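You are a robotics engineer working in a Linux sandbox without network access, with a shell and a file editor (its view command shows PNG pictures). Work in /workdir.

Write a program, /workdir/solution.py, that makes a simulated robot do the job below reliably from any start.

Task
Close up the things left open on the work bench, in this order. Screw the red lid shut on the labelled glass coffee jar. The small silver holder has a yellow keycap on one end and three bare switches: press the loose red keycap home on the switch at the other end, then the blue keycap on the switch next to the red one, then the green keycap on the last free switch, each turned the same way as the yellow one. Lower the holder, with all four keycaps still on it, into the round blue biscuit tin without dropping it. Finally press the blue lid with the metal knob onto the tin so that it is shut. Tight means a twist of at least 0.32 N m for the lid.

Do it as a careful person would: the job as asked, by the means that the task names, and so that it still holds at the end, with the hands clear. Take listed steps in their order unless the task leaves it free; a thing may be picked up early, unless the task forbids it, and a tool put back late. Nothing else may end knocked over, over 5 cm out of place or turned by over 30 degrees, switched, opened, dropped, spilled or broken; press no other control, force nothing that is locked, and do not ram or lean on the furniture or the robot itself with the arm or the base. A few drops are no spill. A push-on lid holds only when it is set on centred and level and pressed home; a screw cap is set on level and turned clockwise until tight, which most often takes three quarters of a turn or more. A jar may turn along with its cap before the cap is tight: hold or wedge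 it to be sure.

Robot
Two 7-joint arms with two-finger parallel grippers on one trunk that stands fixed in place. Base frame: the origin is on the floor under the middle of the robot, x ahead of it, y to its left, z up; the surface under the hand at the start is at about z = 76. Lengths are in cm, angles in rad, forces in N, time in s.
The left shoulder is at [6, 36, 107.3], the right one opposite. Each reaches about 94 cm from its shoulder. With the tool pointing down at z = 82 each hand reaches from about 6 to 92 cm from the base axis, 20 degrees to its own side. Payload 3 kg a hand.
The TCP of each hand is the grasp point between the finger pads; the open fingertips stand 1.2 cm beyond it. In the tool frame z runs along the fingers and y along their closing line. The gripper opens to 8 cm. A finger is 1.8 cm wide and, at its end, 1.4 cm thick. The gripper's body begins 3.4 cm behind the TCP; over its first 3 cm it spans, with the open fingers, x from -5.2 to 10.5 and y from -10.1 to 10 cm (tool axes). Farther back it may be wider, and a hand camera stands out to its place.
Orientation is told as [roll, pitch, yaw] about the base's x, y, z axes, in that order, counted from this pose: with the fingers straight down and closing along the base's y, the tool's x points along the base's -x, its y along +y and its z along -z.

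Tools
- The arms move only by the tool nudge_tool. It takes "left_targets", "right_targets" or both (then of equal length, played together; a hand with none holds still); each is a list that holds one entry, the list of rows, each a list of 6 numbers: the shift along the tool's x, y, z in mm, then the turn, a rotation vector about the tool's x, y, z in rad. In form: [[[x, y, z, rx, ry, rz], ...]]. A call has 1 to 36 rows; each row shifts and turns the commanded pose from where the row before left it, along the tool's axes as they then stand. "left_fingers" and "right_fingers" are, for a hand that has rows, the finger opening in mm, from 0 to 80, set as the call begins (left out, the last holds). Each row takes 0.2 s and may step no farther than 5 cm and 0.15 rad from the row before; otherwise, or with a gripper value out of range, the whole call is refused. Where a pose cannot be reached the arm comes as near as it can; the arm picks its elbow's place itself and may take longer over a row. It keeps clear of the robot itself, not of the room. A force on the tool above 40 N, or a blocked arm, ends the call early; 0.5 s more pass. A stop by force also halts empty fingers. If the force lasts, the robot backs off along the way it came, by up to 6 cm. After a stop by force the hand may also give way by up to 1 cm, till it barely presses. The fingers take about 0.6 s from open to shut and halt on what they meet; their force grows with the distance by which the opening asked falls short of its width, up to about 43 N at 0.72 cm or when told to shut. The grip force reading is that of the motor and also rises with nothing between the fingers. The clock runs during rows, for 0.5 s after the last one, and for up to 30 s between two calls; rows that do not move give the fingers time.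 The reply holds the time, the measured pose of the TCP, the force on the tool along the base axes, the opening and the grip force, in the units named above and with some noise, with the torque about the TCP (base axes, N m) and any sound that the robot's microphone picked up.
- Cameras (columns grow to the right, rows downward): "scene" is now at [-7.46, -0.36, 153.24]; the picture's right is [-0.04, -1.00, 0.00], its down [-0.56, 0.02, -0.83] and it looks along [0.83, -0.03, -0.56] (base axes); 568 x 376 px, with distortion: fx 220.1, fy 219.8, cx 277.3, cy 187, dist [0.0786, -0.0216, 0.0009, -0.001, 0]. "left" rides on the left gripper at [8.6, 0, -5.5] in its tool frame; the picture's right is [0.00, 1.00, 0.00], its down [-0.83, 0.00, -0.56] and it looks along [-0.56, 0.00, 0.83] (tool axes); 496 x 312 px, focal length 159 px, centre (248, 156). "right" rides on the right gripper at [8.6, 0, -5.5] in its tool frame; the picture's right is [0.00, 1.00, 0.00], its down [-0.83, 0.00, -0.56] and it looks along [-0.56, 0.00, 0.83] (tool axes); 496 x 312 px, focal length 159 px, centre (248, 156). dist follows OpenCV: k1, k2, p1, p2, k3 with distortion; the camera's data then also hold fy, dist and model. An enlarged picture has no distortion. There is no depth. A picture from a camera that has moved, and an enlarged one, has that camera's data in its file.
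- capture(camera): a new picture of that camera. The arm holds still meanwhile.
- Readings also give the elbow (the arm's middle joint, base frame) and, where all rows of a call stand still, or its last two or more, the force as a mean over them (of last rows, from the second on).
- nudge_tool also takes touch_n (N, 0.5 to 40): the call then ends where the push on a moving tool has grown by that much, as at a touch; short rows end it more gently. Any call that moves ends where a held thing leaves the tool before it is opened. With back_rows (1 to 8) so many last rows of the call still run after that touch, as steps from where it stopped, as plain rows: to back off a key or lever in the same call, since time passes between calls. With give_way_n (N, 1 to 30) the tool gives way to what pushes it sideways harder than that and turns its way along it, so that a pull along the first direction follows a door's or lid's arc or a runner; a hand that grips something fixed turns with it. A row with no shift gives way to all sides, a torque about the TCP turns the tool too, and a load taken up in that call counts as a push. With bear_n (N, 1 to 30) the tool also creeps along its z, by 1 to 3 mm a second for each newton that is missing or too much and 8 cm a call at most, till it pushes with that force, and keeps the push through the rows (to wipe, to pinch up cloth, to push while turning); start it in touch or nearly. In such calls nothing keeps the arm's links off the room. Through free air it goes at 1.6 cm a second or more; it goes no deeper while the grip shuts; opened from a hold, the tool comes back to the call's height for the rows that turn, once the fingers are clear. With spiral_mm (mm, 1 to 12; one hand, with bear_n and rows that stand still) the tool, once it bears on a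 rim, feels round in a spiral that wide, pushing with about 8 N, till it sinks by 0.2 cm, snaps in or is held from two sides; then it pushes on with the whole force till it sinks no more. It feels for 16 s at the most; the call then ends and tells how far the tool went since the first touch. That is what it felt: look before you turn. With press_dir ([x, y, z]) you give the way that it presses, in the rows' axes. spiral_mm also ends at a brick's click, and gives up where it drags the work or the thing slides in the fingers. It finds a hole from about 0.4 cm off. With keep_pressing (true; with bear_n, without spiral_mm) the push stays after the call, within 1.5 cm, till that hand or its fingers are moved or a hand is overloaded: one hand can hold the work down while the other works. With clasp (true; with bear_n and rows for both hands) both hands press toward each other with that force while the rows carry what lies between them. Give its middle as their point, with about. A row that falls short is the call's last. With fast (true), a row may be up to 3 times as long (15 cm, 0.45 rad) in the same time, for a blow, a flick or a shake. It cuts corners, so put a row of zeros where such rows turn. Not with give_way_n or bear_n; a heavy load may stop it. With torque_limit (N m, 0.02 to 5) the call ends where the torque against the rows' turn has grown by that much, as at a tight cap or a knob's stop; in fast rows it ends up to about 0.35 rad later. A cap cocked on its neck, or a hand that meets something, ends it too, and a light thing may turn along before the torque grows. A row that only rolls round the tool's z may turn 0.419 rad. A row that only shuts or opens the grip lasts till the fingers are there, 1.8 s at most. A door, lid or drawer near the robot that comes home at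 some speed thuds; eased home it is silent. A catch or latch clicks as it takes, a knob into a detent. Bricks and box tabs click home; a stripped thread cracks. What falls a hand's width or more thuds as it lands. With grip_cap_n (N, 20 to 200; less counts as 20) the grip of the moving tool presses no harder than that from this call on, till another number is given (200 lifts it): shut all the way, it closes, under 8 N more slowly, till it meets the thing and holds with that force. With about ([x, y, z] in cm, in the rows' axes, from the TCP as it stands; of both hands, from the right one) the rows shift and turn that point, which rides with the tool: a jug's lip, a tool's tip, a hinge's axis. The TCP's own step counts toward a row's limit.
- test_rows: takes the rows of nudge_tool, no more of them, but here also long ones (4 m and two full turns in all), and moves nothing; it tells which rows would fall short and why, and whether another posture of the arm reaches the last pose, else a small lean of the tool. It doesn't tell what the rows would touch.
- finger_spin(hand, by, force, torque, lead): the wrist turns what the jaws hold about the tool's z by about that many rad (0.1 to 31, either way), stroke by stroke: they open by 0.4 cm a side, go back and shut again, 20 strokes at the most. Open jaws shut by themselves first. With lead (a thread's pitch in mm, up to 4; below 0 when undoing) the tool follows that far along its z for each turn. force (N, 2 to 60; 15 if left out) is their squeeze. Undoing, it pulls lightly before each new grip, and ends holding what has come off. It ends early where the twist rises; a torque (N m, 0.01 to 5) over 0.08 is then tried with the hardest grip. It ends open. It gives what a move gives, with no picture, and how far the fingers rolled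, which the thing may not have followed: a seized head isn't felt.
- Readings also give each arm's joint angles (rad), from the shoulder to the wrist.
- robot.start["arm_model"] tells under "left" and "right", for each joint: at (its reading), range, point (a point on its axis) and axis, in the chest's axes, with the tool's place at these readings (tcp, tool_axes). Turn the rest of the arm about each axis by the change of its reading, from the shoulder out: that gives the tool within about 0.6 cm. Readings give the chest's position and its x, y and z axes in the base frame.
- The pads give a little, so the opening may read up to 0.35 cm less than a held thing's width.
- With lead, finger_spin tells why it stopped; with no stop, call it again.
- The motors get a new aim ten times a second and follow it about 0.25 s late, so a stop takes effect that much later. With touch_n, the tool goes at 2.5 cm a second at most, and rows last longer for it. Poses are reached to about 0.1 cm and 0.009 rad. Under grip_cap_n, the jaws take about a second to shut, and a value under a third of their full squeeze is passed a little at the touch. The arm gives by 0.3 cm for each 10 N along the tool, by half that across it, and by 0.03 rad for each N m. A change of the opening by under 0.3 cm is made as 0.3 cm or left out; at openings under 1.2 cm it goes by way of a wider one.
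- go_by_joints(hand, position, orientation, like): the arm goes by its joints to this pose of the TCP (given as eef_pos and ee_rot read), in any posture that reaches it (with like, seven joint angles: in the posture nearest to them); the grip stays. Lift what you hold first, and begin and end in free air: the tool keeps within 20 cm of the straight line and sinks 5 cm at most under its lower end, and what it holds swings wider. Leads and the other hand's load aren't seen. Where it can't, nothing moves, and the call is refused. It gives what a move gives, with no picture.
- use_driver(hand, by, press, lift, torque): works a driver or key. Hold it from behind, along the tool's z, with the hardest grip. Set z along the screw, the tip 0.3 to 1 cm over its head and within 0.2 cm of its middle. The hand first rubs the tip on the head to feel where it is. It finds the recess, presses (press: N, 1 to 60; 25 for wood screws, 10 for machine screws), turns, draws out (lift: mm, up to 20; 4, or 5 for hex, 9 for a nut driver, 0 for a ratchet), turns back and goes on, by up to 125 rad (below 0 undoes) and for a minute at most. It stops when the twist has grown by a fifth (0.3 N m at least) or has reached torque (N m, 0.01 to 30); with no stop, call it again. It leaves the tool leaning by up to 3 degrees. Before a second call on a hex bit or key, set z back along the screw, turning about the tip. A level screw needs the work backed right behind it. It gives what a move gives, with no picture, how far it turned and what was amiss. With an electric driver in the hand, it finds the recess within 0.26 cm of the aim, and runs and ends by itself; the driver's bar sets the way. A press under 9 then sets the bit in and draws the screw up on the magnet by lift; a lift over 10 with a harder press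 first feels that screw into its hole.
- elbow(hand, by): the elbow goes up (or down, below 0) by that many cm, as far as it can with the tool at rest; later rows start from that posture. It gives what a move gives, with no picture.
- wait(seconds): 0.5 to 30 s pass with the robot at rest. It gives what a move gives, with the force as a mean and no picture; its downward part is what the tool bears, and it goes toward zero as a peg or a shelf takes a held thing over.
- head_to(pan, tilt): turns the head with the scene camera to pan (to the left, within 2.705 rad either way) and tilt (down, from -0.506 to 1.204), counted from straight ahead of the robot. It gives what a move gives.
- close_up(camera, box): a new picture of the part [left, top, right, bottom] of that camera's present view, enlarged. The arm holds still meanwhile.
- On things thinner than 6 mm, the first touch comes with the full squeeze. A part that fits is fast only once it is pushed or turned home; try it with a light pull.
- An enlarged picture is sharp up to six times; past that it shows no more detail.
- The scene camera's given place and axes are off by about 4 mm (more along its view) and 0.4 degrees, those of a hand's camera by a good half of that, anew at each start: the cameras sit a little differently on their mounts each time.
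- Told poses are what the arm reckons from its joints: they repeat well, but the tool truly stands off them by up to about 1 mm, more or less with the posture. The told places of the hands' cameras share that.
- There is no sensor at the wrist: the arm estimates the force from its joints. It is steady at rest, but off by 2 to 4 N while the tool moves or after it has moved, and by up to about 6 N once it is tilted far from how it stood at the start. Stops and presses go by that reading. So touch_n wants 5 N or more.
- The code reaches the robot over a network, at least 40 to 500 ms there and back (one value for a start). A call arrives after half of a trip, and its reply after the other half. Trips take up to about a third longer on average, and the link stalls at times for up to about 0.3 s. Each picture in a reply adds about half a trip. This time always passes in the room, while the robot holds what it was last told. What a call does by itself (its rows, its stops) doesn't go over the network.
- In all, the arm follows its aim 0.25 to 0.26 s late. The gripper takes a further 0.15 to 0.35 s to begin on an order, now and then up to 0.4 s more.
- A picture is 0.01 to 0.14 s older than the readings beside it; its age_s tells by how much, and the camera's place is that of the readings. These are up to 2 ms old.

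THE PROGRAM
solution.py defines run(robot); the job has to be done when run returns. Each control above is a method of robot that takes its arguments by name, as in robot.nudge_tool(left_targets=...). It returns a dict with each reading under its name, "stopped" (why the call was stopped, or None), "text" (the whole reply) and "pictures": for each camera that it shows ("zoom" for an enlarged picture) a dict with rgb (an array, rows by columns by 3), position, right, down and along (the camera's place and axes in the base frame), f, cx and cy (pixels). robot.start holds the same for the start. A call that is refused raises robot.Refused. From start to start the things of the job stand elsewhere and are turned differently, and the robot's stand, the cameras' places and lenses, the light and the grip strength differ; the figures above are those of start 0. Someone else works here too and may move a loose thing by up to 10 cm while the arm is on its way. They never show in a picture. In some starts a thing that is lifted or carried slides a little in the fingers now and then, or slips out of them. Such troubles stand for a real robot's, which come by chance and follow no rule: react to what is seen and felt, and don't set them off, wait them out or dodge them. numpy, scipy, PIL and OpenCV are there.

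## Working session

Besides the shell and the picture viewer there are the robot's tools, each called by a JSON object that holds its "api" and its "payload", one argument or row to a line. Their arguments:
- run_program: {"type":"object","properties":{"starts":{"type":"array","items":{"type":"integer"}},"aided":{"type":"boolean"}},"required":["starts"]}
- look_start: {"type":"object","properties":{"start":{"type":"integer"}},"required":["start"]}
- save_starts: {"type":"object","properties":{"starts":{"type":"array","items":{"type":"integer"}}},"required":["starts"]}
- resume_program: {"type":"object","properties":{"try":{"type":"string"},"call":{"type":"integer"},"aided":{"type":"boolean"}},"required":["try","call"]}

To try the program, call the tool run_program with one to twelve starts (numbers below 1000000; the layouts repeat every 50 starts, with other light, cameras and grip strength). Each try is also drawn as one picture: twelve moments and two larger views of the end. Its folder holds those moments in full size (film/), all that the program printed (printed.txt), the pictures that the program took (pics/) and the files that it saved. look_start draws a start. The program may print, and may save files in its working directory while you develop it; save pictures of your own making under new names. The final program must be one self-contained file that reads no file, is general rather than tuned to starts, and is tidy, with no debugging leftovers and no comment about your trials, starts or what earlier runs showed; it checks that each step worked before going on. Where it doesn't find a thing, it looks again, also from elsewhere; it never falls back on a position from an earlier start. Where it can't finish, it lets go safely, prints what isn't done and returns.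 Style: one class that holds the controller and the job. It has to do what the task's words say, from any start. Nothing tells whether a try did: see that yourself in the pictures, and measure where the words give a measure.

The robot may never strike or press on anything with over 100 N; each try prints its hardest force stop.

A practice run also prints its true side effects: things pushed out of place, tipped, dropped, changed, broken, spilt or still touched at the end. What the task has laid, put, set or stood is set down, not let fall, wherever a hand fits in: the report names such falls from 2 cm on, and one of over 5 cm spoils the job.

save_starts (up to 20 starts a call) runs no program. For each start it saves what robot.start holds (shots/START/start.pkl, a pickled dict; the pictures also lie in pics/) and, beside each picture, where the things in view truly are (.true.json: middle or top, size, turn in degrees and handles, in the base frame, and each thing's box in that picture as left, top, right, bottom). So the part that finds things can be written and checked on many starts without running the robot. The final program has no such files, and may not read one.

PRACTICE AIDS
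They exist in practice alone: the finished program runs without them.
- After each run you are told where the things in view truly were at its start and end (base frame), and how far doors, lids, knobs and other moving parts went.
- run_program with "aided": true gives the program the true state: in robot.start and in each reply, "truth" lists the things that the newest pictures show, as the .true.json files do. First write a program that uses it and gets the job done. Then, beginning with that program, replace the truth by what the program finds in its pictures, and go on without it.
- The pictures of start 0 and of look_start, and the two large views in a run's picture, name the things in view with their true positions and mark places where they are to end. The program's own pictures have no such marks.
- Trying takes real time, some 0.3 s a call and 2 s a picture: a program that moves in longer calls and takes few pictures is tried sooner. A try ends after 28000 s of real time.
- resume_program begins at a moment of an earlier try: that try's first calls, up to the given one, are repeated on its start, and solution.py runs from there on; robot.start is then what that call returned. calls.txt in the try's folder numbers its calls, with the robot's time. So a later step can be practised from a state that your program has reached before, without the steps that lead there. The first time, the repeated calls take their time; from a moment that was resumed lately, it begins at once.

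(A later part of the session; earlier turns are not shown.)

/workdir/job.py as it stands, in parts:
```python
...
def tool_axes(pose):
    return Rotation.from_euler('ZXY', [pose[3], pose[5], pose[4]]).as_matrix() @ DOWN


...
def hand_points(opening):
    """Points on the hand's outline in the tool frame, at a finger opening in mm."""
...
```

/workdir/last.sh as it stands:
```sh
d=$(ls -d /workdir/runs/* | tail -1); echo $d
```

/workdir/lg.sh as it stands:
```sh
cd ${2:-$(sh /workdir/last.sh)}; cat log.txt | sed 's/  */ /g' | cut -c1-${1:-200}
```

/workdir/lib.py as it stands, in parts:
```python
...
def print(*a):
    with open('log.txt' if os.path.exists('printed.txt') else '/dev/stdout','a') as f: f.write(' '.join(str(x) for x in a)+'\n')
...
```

View /workdir/runs/030_start6/film.png

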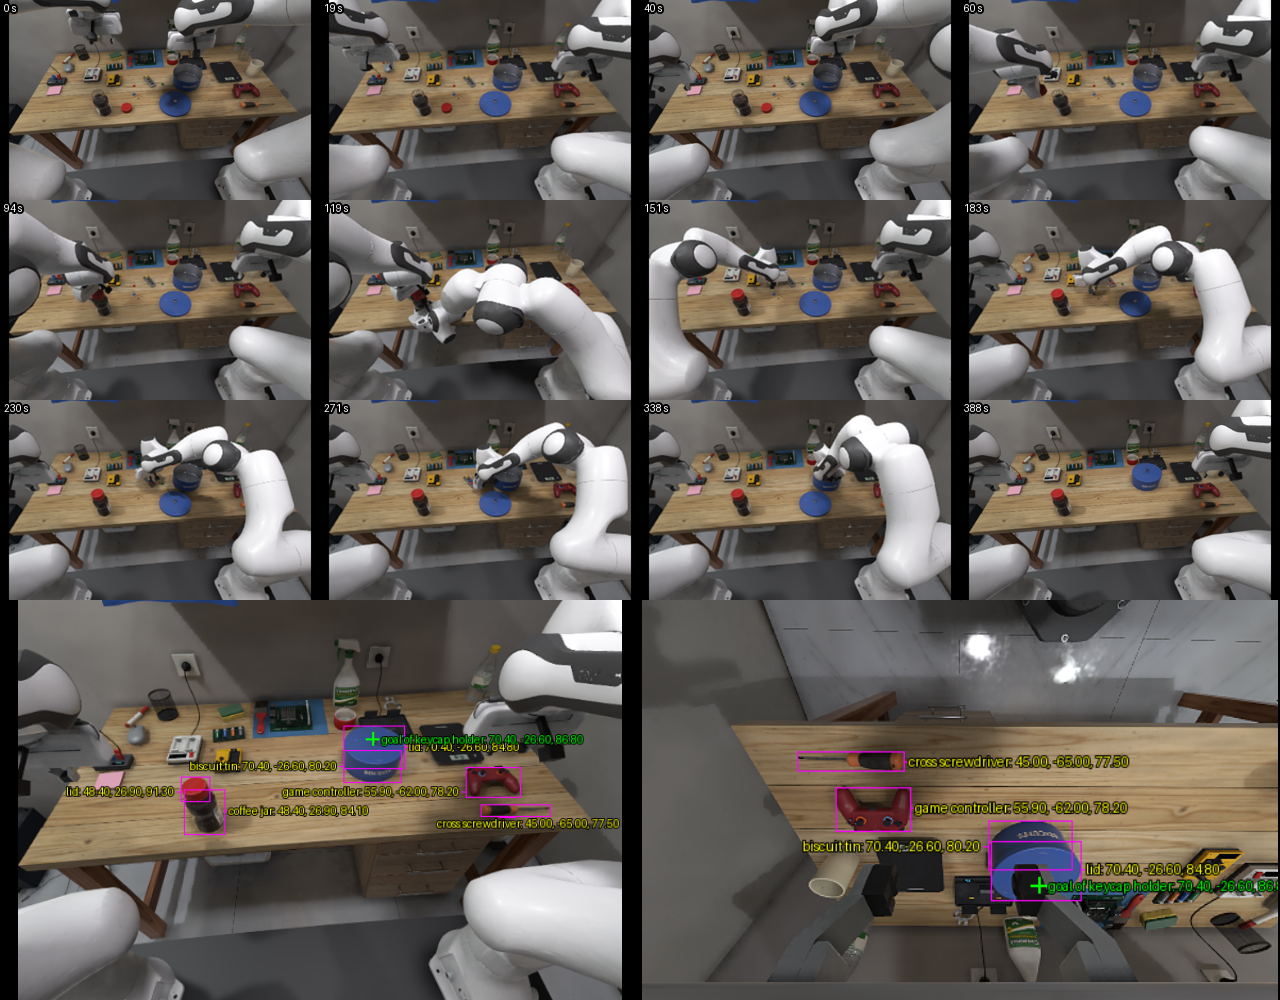

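```bash
cd /workdir && for d in runs/025_start3 runs/025_start4 runs/028_start1 runs/028_start7 runs/030_start2 runs/030_start5 runs/030_start6 runs/030_start9; do echo $d; sh lg.sh 330 $d | grep "r pack_holder\|l pack_holder" | grep "stopped" | sed 's/pack_holder<_run_code<_run_module_as_main//; s/stopped in row//; s/(right hand): the force on the tool//' | cut -c1-200; done
cat > tinclear.py <<'E'
from job import *
np.set_printoptions(precision=2,suppress=True)
def clear(pts):
    r=np.hypot(pts[:,0],pts[:,1]); d=np.maximum(abs(r-9.65)-.15,pts[:,2]-8.5); i=d.argmin(); return d[i],i
hp=hand_points(58)
for side in (1,):
  for dz,back in ((9.6,1.9),(7,1.3),(5,.9),(4,.72),(3,.54),(2.3,.41),(1,.18),(0,0)):
    pose=np.r_[-1.8,(3.6-back)*side,3.0+dz,0,.26,.385*side]
    d,i=clear(pose[:3]+hp@tool_axes(pose).T); print(dz,round(d,2),hp[i],(pose[:3]+hp@tool_axes(pose).T)[i])
E
python tinclear.py
```

```text
runs/025_start3
389 585.8 r  [ 68.04 -18.55 79.05 0. 0.26 0.38] F [1.6, 0.8, 0.4] Tz 0.14 g 4.17 29.8 ([69.1, -18.2, 78.1], 21) [' 35  changed by as much as was asked; the commanded pose now ']
runs/025_start4
291 582.2 r  [ 68.09 -13.62 79.08 0. 0.26 0.39] F [0.2, -0.8, 0.5] Tz -0.04 g 4.17 28.1 ([69.4, -13.3, 78.1], 22) [' 35  changed by as much as was asked; the commanded pose now ']
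runs/028_start1
200 353.1 r  [ 68.05 -13.61 79.06 -0. 0.26 0.39] F [-0.4, -0.2, -2.1] Tz 0.03 g 4.16 29.6 ([69.4, -13.2, 78.1], 22) [' 35  changed by as much as was asked; the commanded pose now ']
runs/028_start7
273 445.9 r  [ 68.16 -18.52 79.07 -0. 0.26 0.39] F [1.8, 0.5, -0.1] Tz 0.17 g 4.15 37.6 ([69.5, -18.1, 78.1], 22) [' 35  changed by as much as was asked; the commanded pose now ']
runs/030_start2
204 381.4 r  [ 68.07 -13.54 79.03 -0. 0.26 0.38] F [-2.3, 0.1, 0.6] Tz 0.09 g 4.16 32.1 ([69.3, -13.2, 78.1], 22) [' 35  changed by as much as was asked; the commanded pose now ']
runs/030_start5
218 378.2 r  [ 61.77 -18.7 81.36 -0.52 0.25 -0.39] F [-2.3, 0.5, -3.2] Tz 0.1 g 4.18 35.8 ([62.6, -19.7, 80.4], 22) [' 27  changed by as much as was asked; the commanded pose now ']
250 447.5 r  [ 61.77 -18.71 81.24 -0.52 0.26 -0.39] F [-1.7, 2.1, -2.9] Tz 0.19 g 4.18 35.7 ([62.7, -19.7, 80.3], 22) [' 27  changed by as much as was asked; the commanded pose now ']
285 520.3 r  [ 61.78 -18.6 81.35 -0.52 0.26 -0.39] F [0.2, 1.7, -3.7] Tz 0.13 g 4.18 35.8 ([62.7, -19.6, 80.4], 22) [' 27  changed by as much as was asked; the commanded pose now ']
315 589.1 r  [ 61.83 -18.59 81.08 -0.53 0.26 -0.38] F [-0.7, 0.1, -1.6] Tz 0.01 g 4.18 36.0 ([62.7, -19.6, 80.1], 22) [' 28  changed by as much as was asked; the commanded pose now ']
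runs/030_start6
197 337.9 r  [ 70.01 -30.94 79.08 2.62 0.26 0.39] F [-2.2, 1.2, -1.1] Tz 0.05 g 4.14 36.6 ([68.8, -30.7, 78.1], 22) [' 35  changed by as much as was asked; the commanded pose now ']
runs/030_start9
253 371.6 r  [ 70.05 -31.03 79.03 2.62 0.26 0.38] F [1.2, -1.8, 0.3] Tz 0.12 g 4.16 43.2 ([68.8, -30.8, 78.1], 22) [' 35  changed by as much as was asked; the commanded pose now ']
9.6 2.89 [ -1.8 -10.2  -3.4] [ 0.81 -8.81 11.39]
7 1.14 [  1.8 -10.2  -3.4] [-2.67 -8.56  9.64]
5 0.7 [  2.3 -10.2  -5. ] [-2.74 -8.79  9.2 ]
4 0.47 [  2.3 -10.2  -5. ] [-2.74 -8.61  8.2 ]
3 0.64 [  2.3 -10.2  -5. ] [-2.74 -8.43  7.2 ]
2.3 0.76 [  2.3 -10.2  -5. ] [-2.74 -8.3   6.5 ]
1 0.1 [ -2.3 -10.2 -10. ] [ 2.99 -9.44  8.58]
0 -0.07 [ -2.3 -10.2 -10. ] [ 2.99 -9.26  7.58]
```

```bash
cd /workdir && cat > data.py <<'E'
import pickle,glob,numpy as np,cv2
np.set_printoptions(precision=2,suppress=True,linewidth=200)
def load(f):
    p=pickle.load(open(f,'rb')); p['rgb']=cv2.imdecode(p['png'],1)[...,::-1].copy(); p['file']=f; return p
def files(pat): return sorted(glob.glob('/workdir/runs/'+pat))
def mont(ims,cols,scale=1,out='/tmp/m.png'):
    ims=[cv2.resize(np.ascontiguousarray(i if i.ndim==3 else np.dstack([i]*3)).astype(np.uint8),None,fx=scale,fy=scale,interpolation=cv2.INTER_AREA if scale<1 else cv2.INTER_CUBIC) for i in ims]
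    h=max(i.shape[0] for i in ims); w=max(i.shape[1] for i in ims)
    W=np.zeros((h*((len(ims)+cols-1)//cols),w*cols,3),np.uint8)
    for k,i in enumerate(ims): W[h*(k//cols):h*(k//cols)+i.shape[0],w*(k%cols):w*(k%cols)+i.shape[1]]=i
    cv2.imwrite(out,W[...,::-1])
E
python -c "
from data import *
fs=files('030_start9/p*_survey.pkl')
ims=[load(f)['rgb'] for f in fs]; print([i.shape for i in ims])
mont(ims,3,.95)
p=load(files('030_start9/p*_z_*.pkl')[0]); print(p['rgb'].shape,{k:v for k,v in p.items() if k in('f','cx','cy','age_s')})
"
```

```text
[(312, 496, 3), (312, 496, 3), (312, 496, 3), (312, 496, 3), (312, 496, 3), (312, 496, 3), (312, 496, 3), (312, 496, 3), (312, 496, 3), (312, 496, 3), (376, 568, 3)]
(312, 496, 3) {'f': 507.1, 'cx': 246.4, 'cy': 184.7, 'age_s': 0.055}
```

View /tmp/m.png

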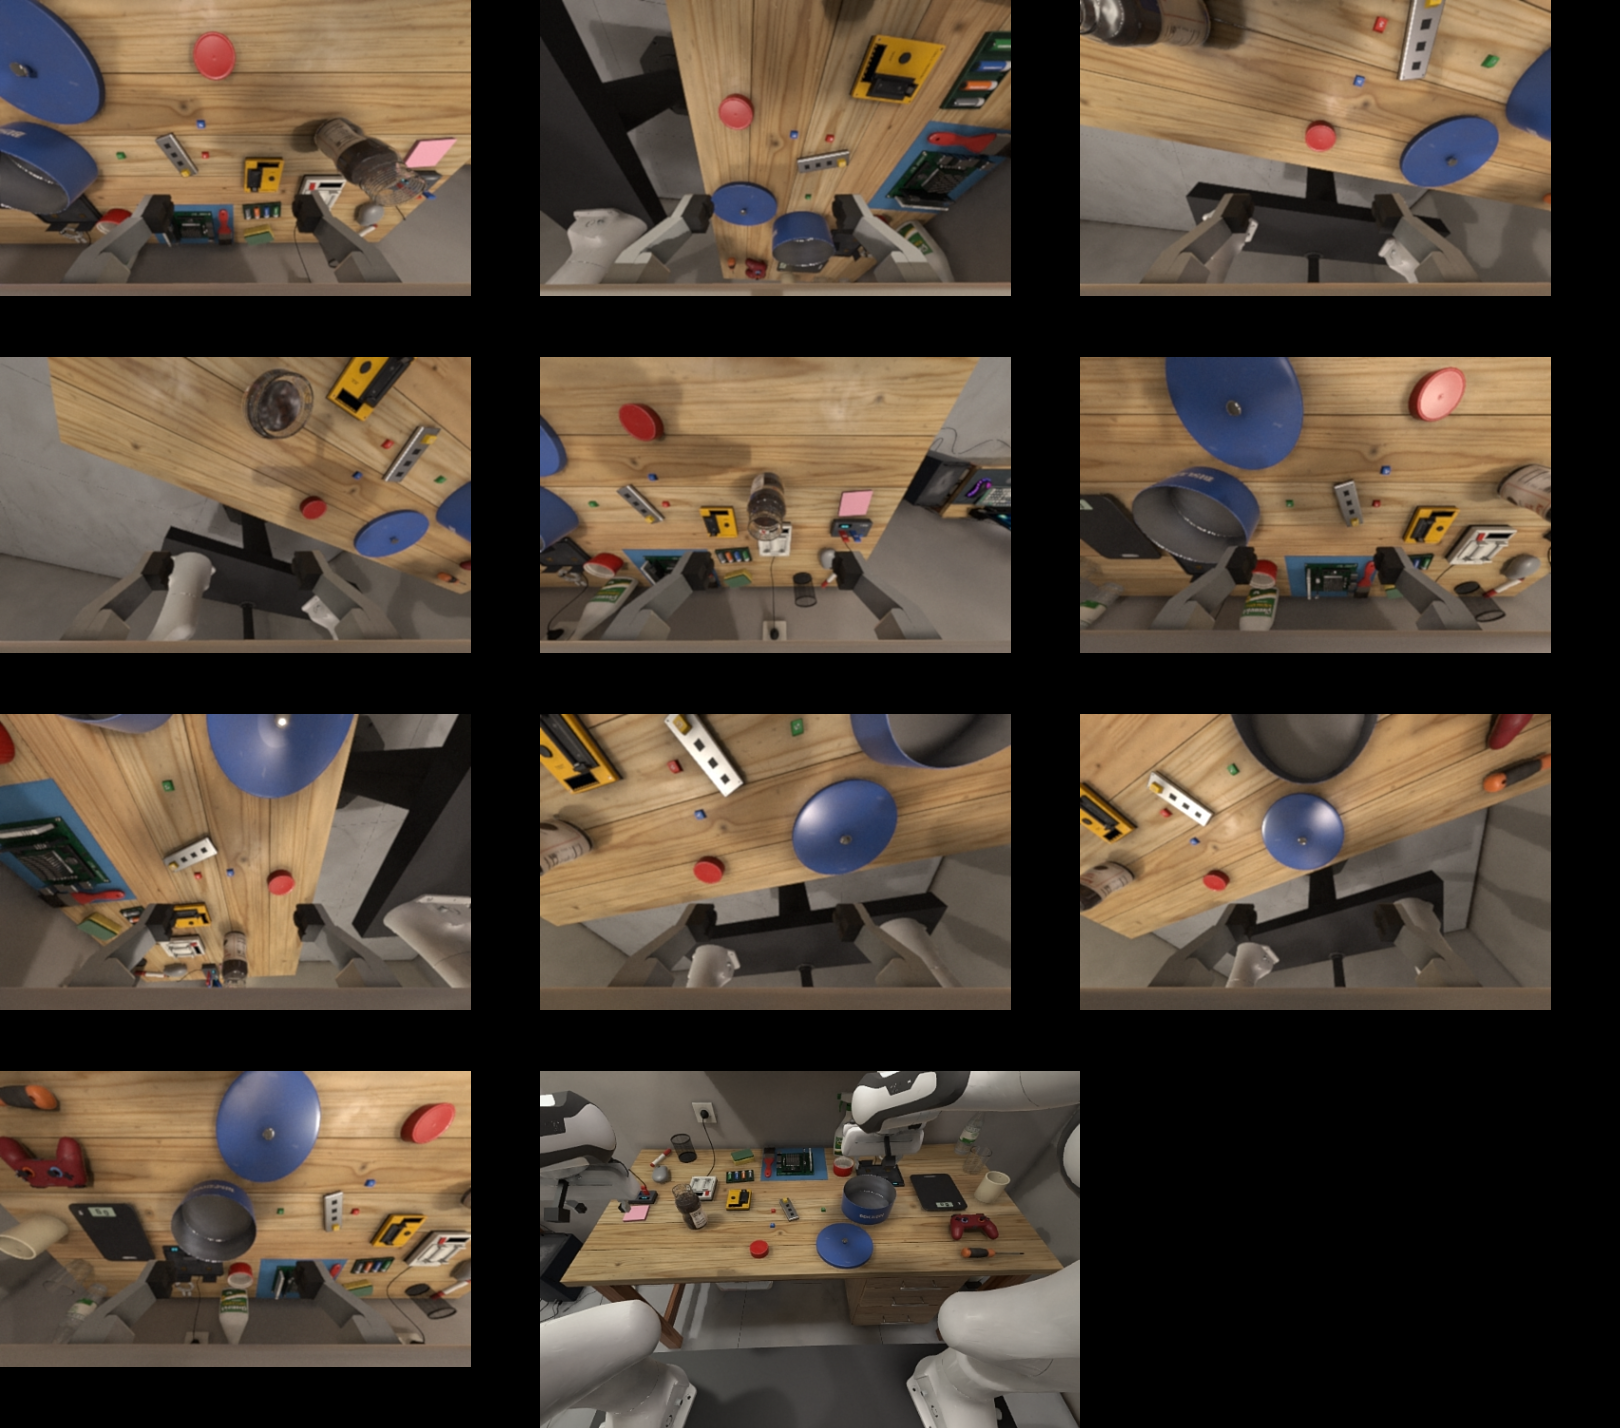

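```bash
cd /workdir && python -c "
from data import *
fs=files('030_start9/p*_z_*.pkl'); print([f.split('/')[-1] for f in fs])
seen=set();ims=[]
for f in fs:
    p=load(f); k=(p['tag'],tuple(p['chain'][1:3]))
    if k in seen: continue
    seen.add(k); ims.append(p['rgb']); print(k)
mont(ims,4,.8)
"
```

```text
['p027_left_z_redlid.pkl', 'p036_left_z_jar.pkl', 'p037_left_z_heldredlid.pkl', 'p051_left_z_jar.pkl', 'p076_left_z_jar.pkl', 'p088_left_z_jar.pkl', 'p091_left_z_holder.pkl', 'p103_left_z_holder.pkl', 'p106_left_z_redkeycap.pkl', 'p120_left_z_redkeycap.pkl', 'p123_left_z_redkeycap.pkl', 'p134_left_z_holder.pkl', 'p135_left_z_heldredkeycap.pkl', 'p148_left_z_bluekeycap.pkl', 'p159_left_z_bluekeycap.pkl', 'p162_left_z_bluekeycap.pkl', 'p172_left_z_holder.pkl', 'p173_left_z_heldbluekeycap.pkl', 'p190_right_z_greenkeycap.pkl', 'p205_right_z_greenkeycap.pkl', 'p208_right_z_greenkeycap.pkl', 'p221_right_z_holder.pkl', 'p222_right_z_heldgreenkeycap.pkl', 'p236_right_z_tin.pkl', 'p239_right_z_holder.pkl', 'p248_right_z_tin.pkl', 'p260_right_z_tin.pkl', 'p263_right_z_bluelid.pkl']
('red lid', ('look', 'fetch'))
('jar', ('look', 'look_into_jar'))
('held red lid', ('offset', 'lid_offset'))
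('jar', ('look', 'fetch'))
('jar', ('look', 'relocate'))
('holder', ('look', 'fetch'))
('holder', ('look', 'relocate'))
('red keycap', ('look', 'fetch'))
('red keycap', ('look', 'relocate'))
('holder', ('look', 'hover_over_switch'))
('held red keycap', ('offset', 'keycap_offset'))
('blue keycap', ('look', 'fetch'))
('held blue keycap', ('offset', 'keycap_offset'))
('green keycap', ('look', 'fetch'))
('green keycap', ('look', 'relocate'))
('held green keycap', ('offset', 'keycap_offset'))
('tin', ('look', 'look_into_tin'))
('tin', ('look', 'pack_holder'))
('blue lid', ('look', 'fetch'))
```

View /tmp/m.png

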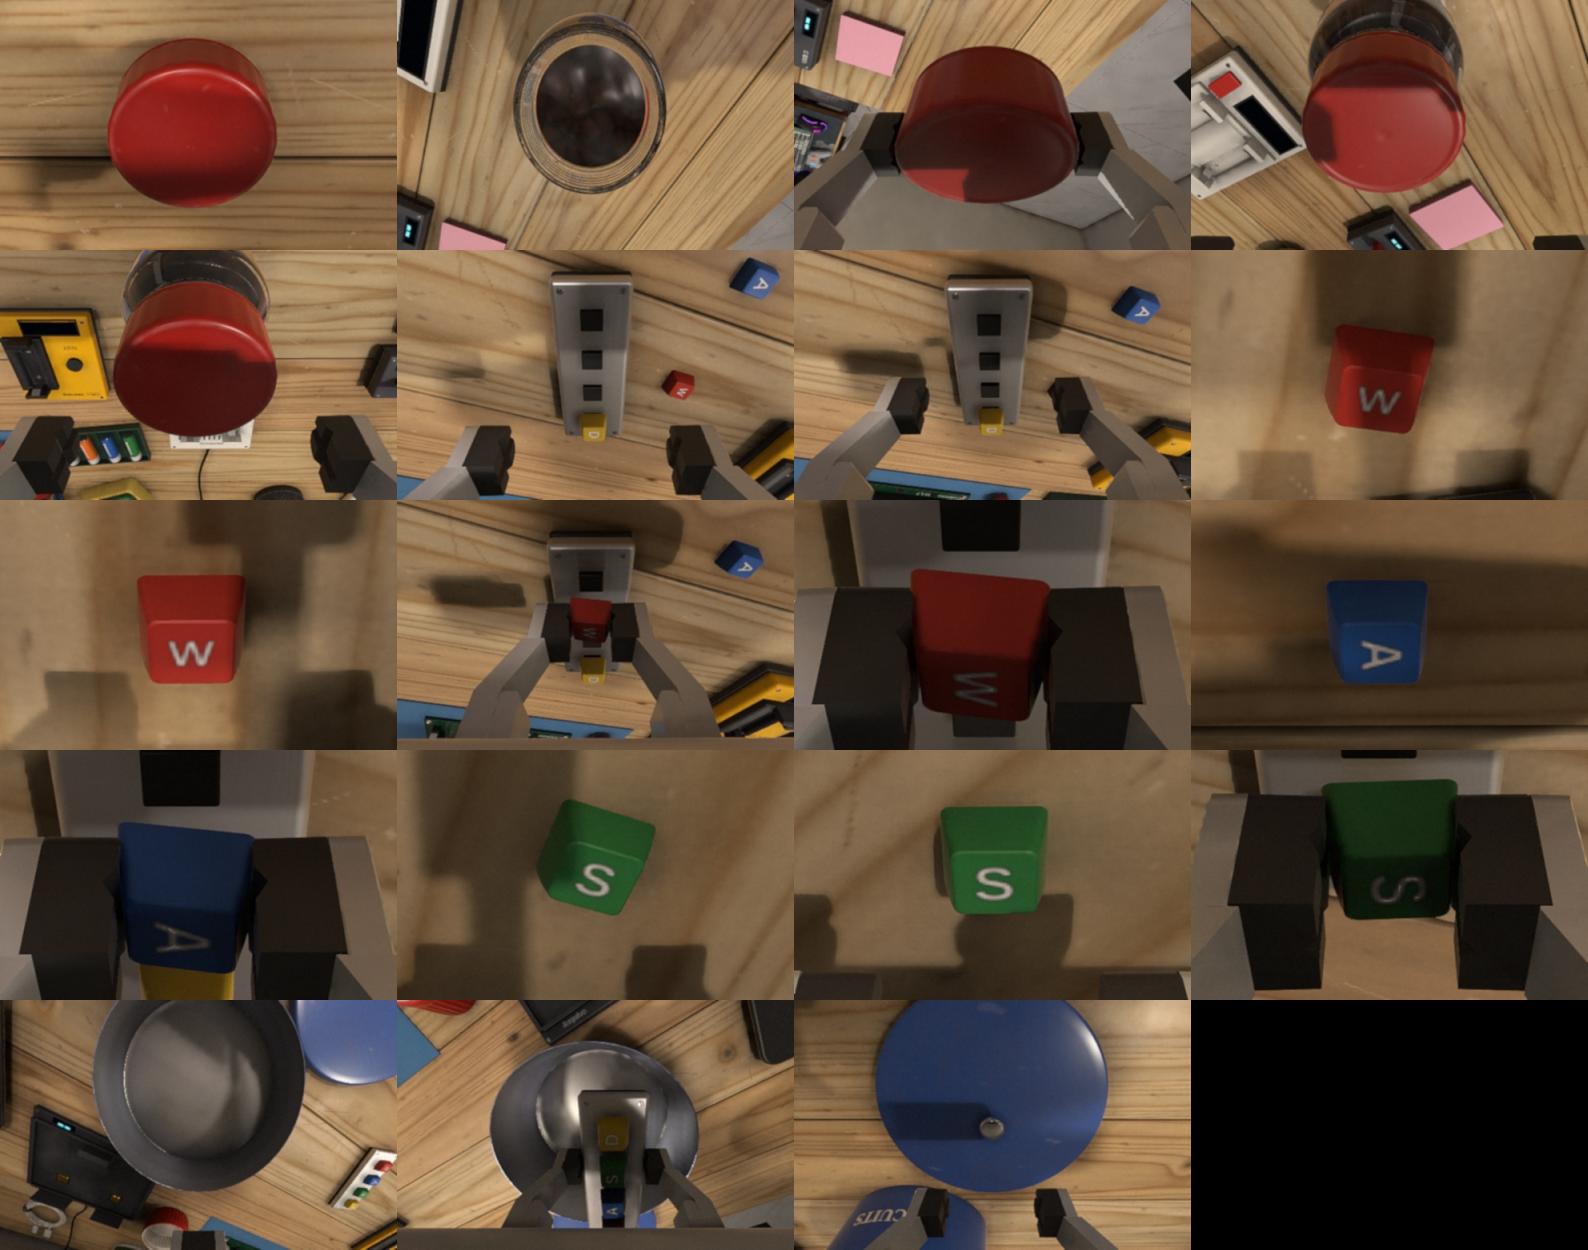

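```bash
cd /workdir && ls && wc -l parts/* && cat parts/00_head.py parts/10_arms.py
```

```text
__pycache__
build.sh
data.py
dev.py
job.py
kin.py
lab.py
last.sh
lg.sh
lib.py
mont.py
parts
pics
rect.py
runs
shots
sm.sh
sn.py
sol_aided.py
solution.py
start0
tinclear.py
tr.py
  117 parts/00_head.py
  138 parts/10_arms.py
  236 parts/20_plan.py
  194 parts/30_jar.py
   94 parts/40_caps.py
  108 parts/50_tin.py
   35 parts/60_eyes.py
   54 parts/90_job.py
  976 total
"""Screw the coffee jar shut, fit three keycaps, pack their holder into the tin and shut the tin.

Lengths are in cm and angles in rad, in the base frame.
A pose of a hand is [x, y, z, yaw, pitch, roll]; a positive pitch raises the camera's side.
A place of a thing is [x, y, z of its underside, yaw].
A grip is a hand's pose on a thing: (shift along its x, height over its underside, yaw, pitch).
"""
from contextlib import contextmanager, suppress
from itertools import combinations, product, takewhile

import cv2
import numpy as np
from scipy import ndimage
from scipy.optimize import least_squares
from scipy.spatial import ConvexHull
from scipy.spatial.transform import Rotation

PI = np.pi
HANDS = ('left', 'right')
SIDE = {'left': 1, 'right': -1}
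OTHER = {'left': 'right', 'right': 'left'}
DOWN = np.diag([-1.0, 1.0, -1.0])
UP = np.array([0, 0, 1.0, 0, 0, 0])
TURN = np.array([0, 0, 0, 1.0, 0, 0])

# The robot.
TIP = 1.2                           # fingertips beyond the TCP
WRIST_BACK, WRIST_OUT = 20.7, 8.8   # the wrist, behind the TCP and off the tool's axis
STRETCH = 69.5                      # most that is asked between shoulder and wrist
TWIST = (-3.4, 2.0)                 # used range of the last joint
SIDE_POSTURE = np.array([0.34, 0.46, -0.19, 2.0, -2.46, 0.91, -0.34])

# The things.
TABLE = 76.0
CAPS = ('red keycap', 'blue keycap', 'green keycap')
SWITCH = {'red keycap': -3.9, 'blue keycap': -1.3, 'green keycap': 1.3, 'yellow keycap': 3.9}
CAP_SEAT, CAP_HEIGHT = 2.0, 0.95    # a fitted keycap's underside over the holder's; its height
SKEWS = (0, 0.18, -0.18, 0.35, -0.35)   # how far off square the fingers may meet a keycap
JAR_RIM, JAR_WAIST, LID_SEAT = 16.3, 6.3, 14.35
TIN_FLOOR, TIN_RIM, TIN_SEAT = 0.4, 8.5, 7.05
CLUTTER_HEIGHT = 4.0
# Upright cylinders that enclose each thing: (shift along its x, radius, height).
BULK = {'jar': [(0, 4.0, 13.0), (0, 3.3, 16.8)],
        'red lid': [(0, 3.3, 2.6)],
        'tin': [(0, 9.8, TIN_RIM)],
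        'blue lid': [(0, 10.1, 1.8), (0, 1.1, 3.4)],
        'holder': [(x, 2.6, 2.95) for x in (-4.4, -2.2, 0, 2.2, 4.4)],
        **{cap: [(0, 1.15, 1.0)] for cap in CAPS}}
# How each thing is taken: finger opening in mm, least and most gap when held, height to look from.
HANDLING = {'jar': (80, 6.1, 6.8, 7.0), 'red lid': (80, 6.1, 6.8, 8.0),
            'blue lid': (46, 1.8, 2.3, 8.0), 'holder': (58, 3.9, 4.45, 7.0),
            **{cap: (28, 1.58, 1.76, 4.5) for cap in CAPS}}

# The grid of the map of the bench.
MAP_X, MAP_Y, CELL = (25.0, 105.0), (-60.0, 80.0), 0.5


class Trouble(Exception):
    """A step did not go as planned."""


def wrap(angle):
    return (angle + PI) % (2 * PI) - PI


def heading(yaw):
    return np.array([np.cos(yaw), np.sin(yaw), 0.0])


def tool_axes(pose):
    return Rotation.from_euler('ZXY', [pose[3], pose[5], pose[4]]).as_matrix() @ DOWN


def pose_on(place, grip):
    shift, height, yaw, pitch = grip
    return np.r_[place[:3] + shift * heading(place[3]) + [0, 0, height], place[3] + yaw, pitch, 0]


def squared(name, grip):
    """The grip that results: a keycap turns square to the fingers as they shut."""
    shift, height, yaw, pitch = grip
    return shift, height, round(2 * yaw / PI) * PI / 2 if name in CAPS else yaw, pitch


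def ring(radius, z, count=16):
    angles = np.arange(count) * 2 * PI / count
    return np.c_[radius * np.cos(angles), radius * np.sin(angles), np.full(count, float(z))]


def between(start, end, step, turn):
    """Evenly spaced poses from after start up to end."""
    change = end - start
    count = max(1, np.linalg.norm(change[:3]) / step, np.linalg.norm(change[3:]) / turn)
    count = int(np.ceil(count - 1e-6))
    return [start + change * (i + 1) / count for i in range(count)]


def hand_points(opening):
    """Points on the hand's outline in the tool frame, at a finger opening in mm."""
    half = opening / 20
    fingers = product((-0.9, 0.9), (-1, 1), ((0, TIP), (1.4, TIP), (2.0, -1.0), (2.7, -3.4)))
    points = [(x, side * (half + out), z) for x, side, (out, z) in fingers]
    for y in np.linspace(-10.2, 10.2, 13):
        thick = 3.2 - 0.9 * (y / 10.2) ** 2
        points += [(side * x, y, z) for side in (-1, 1)
                   for x, z in ((1.8, -3.4), (thick, -5.0), (thick, -10.0))]
    points += product([-5.2], (-1.8, 0, 1.8), (-4.4, -9.0))
    points += [(x, y, z) for y in (-1.2, 1.2)
               for x, z in ((9.0, -4.6), (7.2, -6.0), (11.0, -6.6), (5.0, -8.0))]
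    return np.vstack([points, ring(5.3, -11.0), ring(5.3, -15.0)])


# The wrist housing: outward from the shoulder, to the left, and toward the fingers.
WRIST_POINTS = np.array([(5.3 * np.sin(a), y, 5.3 * np.cos(a))
                         for a in np.linspace(-1.5, 1.5, 7) for y in np.linspace(-12, 5.5, 6)])


class BenchJob:
    """Controller and job."""

    def __init__(self, robot):
        self.robot = robot
        self.state = dict(robot.start)
        model, chest = robot.start['arm_model'], np.array(robot.start['chest position'])
        self.shoulder = {hand: chest + model[hand]['point'][0] for hand in HANDS}
        self.aim = {hand: self.measured(hand) for hand in HANDS}
        self.opening = dict.fromkeys(HANDS, 80)
        self.held = dict.fromkeys(HANDS)        # (name, grip, where it was taken from)
        self.parked = dict.fromkeys(HANDS, False)
        self.bracing = None                     # the hand that lies sideways at the jar
        self.places = {}                        # where each free-standing thing is
        self.fitted = []                        # keycaps pressed home so far
        self.lid_on = False
        self.jar_home = None
        self.clutter = self.table_edge = None   # distance maps
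        self.start_eyes()

    # ---------------------------------------------------------------- arms

    def call(self, name, **arguments):
        reply = getattr(self.robot, name)(**arguments)
        self.state.update(reply)
        return reply

    def gap(self, hand):
        return self.state[hand + '_finger_gap']

    def snapped(self):
        return any(line.startswith('heard') and ('snap' in line or 'click' in line)
                   for line in self.state['text'].splitlines())

    def azimuth(self, hand, point):
        return np.arctan2(point[1] - self.shoulder[hand][1], point[0] - self.shoulder[hand][0])

    def unwound(self, hand, pose):
        """The same pose, with its yaw counted as the last joint has to reach it."""
        pose = np.array(pose, float)
        middle = self.azimuth(hand, pose) + SIDE[hand] * np.mean(TWIST)
        pose[3] = middle + wrap(pose[3] - middle)
        return pose

    def measured(self, hand):
        turned = Rotation.from_euler('xyz', self.state[hand + '_ee_rot'])
        yaw, roll, pitch = turned.as_euler('ZXY')
        return self.unwound(hand, [*self.state[hand + '_eef_pos'], yaw, pitch, roll])

    def error(self, hand):
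        error = self.aim[hand] - self.measured(hand)
        error[3:] = wrap(error[3:])
        return error

    def follow(self, hand, path, step=4.0, turn=0.13, rest=0, fingers=None, **options):
        """Go straight through the poses of the path; False if the robot stopped the move."""
        if fingers is not None:
            self.opening[hand] = fingers
            options[hand + '_fingers'] = fingers
        self.parked[hand] = False
        rows, now = [], self.aim[hand].copy()
        for goal in path:
            goal = self.unwound(hand, goal)
            if np.abs(goal - now).max() < 1e-6:
                continue
            for pose in between(now, goal, step, turn):
                axes = tool_axes(now)
                twist = Rotation.from_matrix(axes.T @ tool_axes(pose)).as_rotvec()
                rows.append([*(10 * axes.T @ (pose - now)[:3]).tolist(), *twist.tolist()])
                now = pose
        rows += [[0.0] * 6] * max(rest, int(not rows))
        for first in range(0, len(rows), 36):
            targets = {hand + '_targets': [rows[first:first + 36]]}
            if self.call('nudge_tool', **targets, **options)['stopped']:
                self.aim[hand] = self.measured(hand)
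                return False
        self.aim[hand] = now
        return True

    def move(self, hand, *path, **options):
        """A move through free air, which has to arrive with its load."""
        arrived = self.follow(hand, path, **options)
        self.check_hold(hand)
        if not arrived or np.linalg.norm(self.error(hand)[:3]) > 0.8:
            self.aim[hand] = self.measured(hand)
            raise Trouble(f'the {hand} hand did not get where it was sent')

    def settle(self, hand):
        """Take out what is left between the hand's aim and its measured pose."""
        for _ in range(3):
            aim, error = self.aim[hand].copy(), self.error(hand)
            if np.linalg.norm(error[:3]) < 0.06 and np.linalg.norm(error[3:]) < 0.007:
                break
            self.move(hand, aim + 0.6 * error)
            self.aim[hand] = aim

    def set_fingers(self, hand, opening, rest=2):
        return self.follow(hand, [], fingers=opening, rest=rest)

    def lower(self, hand, z, step=0.25, touch=6):
        """Go down to z or to a touch; gives the height reached."""
        goal = self.aim[hand].copy()
        goal[2] = z
        self.follow(hand, [goal], step=step, touch_n=touch)
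        return self.measured(hand)[2]

    def press(self, hand, depths):
        """Push down from a touch by these depths in turn until it snaps, then ease off."""
        touch = self.aim[hand].copy()
        touch[2] = self.measured(hand)[2]
        home = self.snapped()
        for depth in depths:
            if not home:
                self.follow(hand, [touch - depth * UP], step=0.1, rest=2)
                home = self.snapped()
        touch[2] = self.measured(hand)[2]
        self.follow(hand, [touch], step=0.2)
        return home

    def check_hold(self, hand):
        if self.held[hand]:
            name = self.held[hand][0]
            least = HANDLING[name][1] - (0.06 if name in CAPS else 0.3)
            if self.gap(hand) < least or self.state[hand + '_grasp_force'] < 2.5:
                raise Trouble(f'the {name} slipped')

    def raise_elbow(self, hand):
        """Bring the elbow back up if it has drifted sideways."""
        across = heading(self.azimuth(hand, self.aim[hand]) + PI / 2)
        if abs((self.state[hand + '_elbow'] - self.shoulder[hand]) @ across) > 9:
            self.call('elbow', hand=hand, by=25)

    def park(self, hand):
        """Take a hand out of the way, to its own side."""
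        if not self.parked[hand]:
            self.travel(hand, [38, 44 * SIDE[hand], TABLE + 32, 0, 0, 0], alone=False)
            self.parked[hand] = True
```

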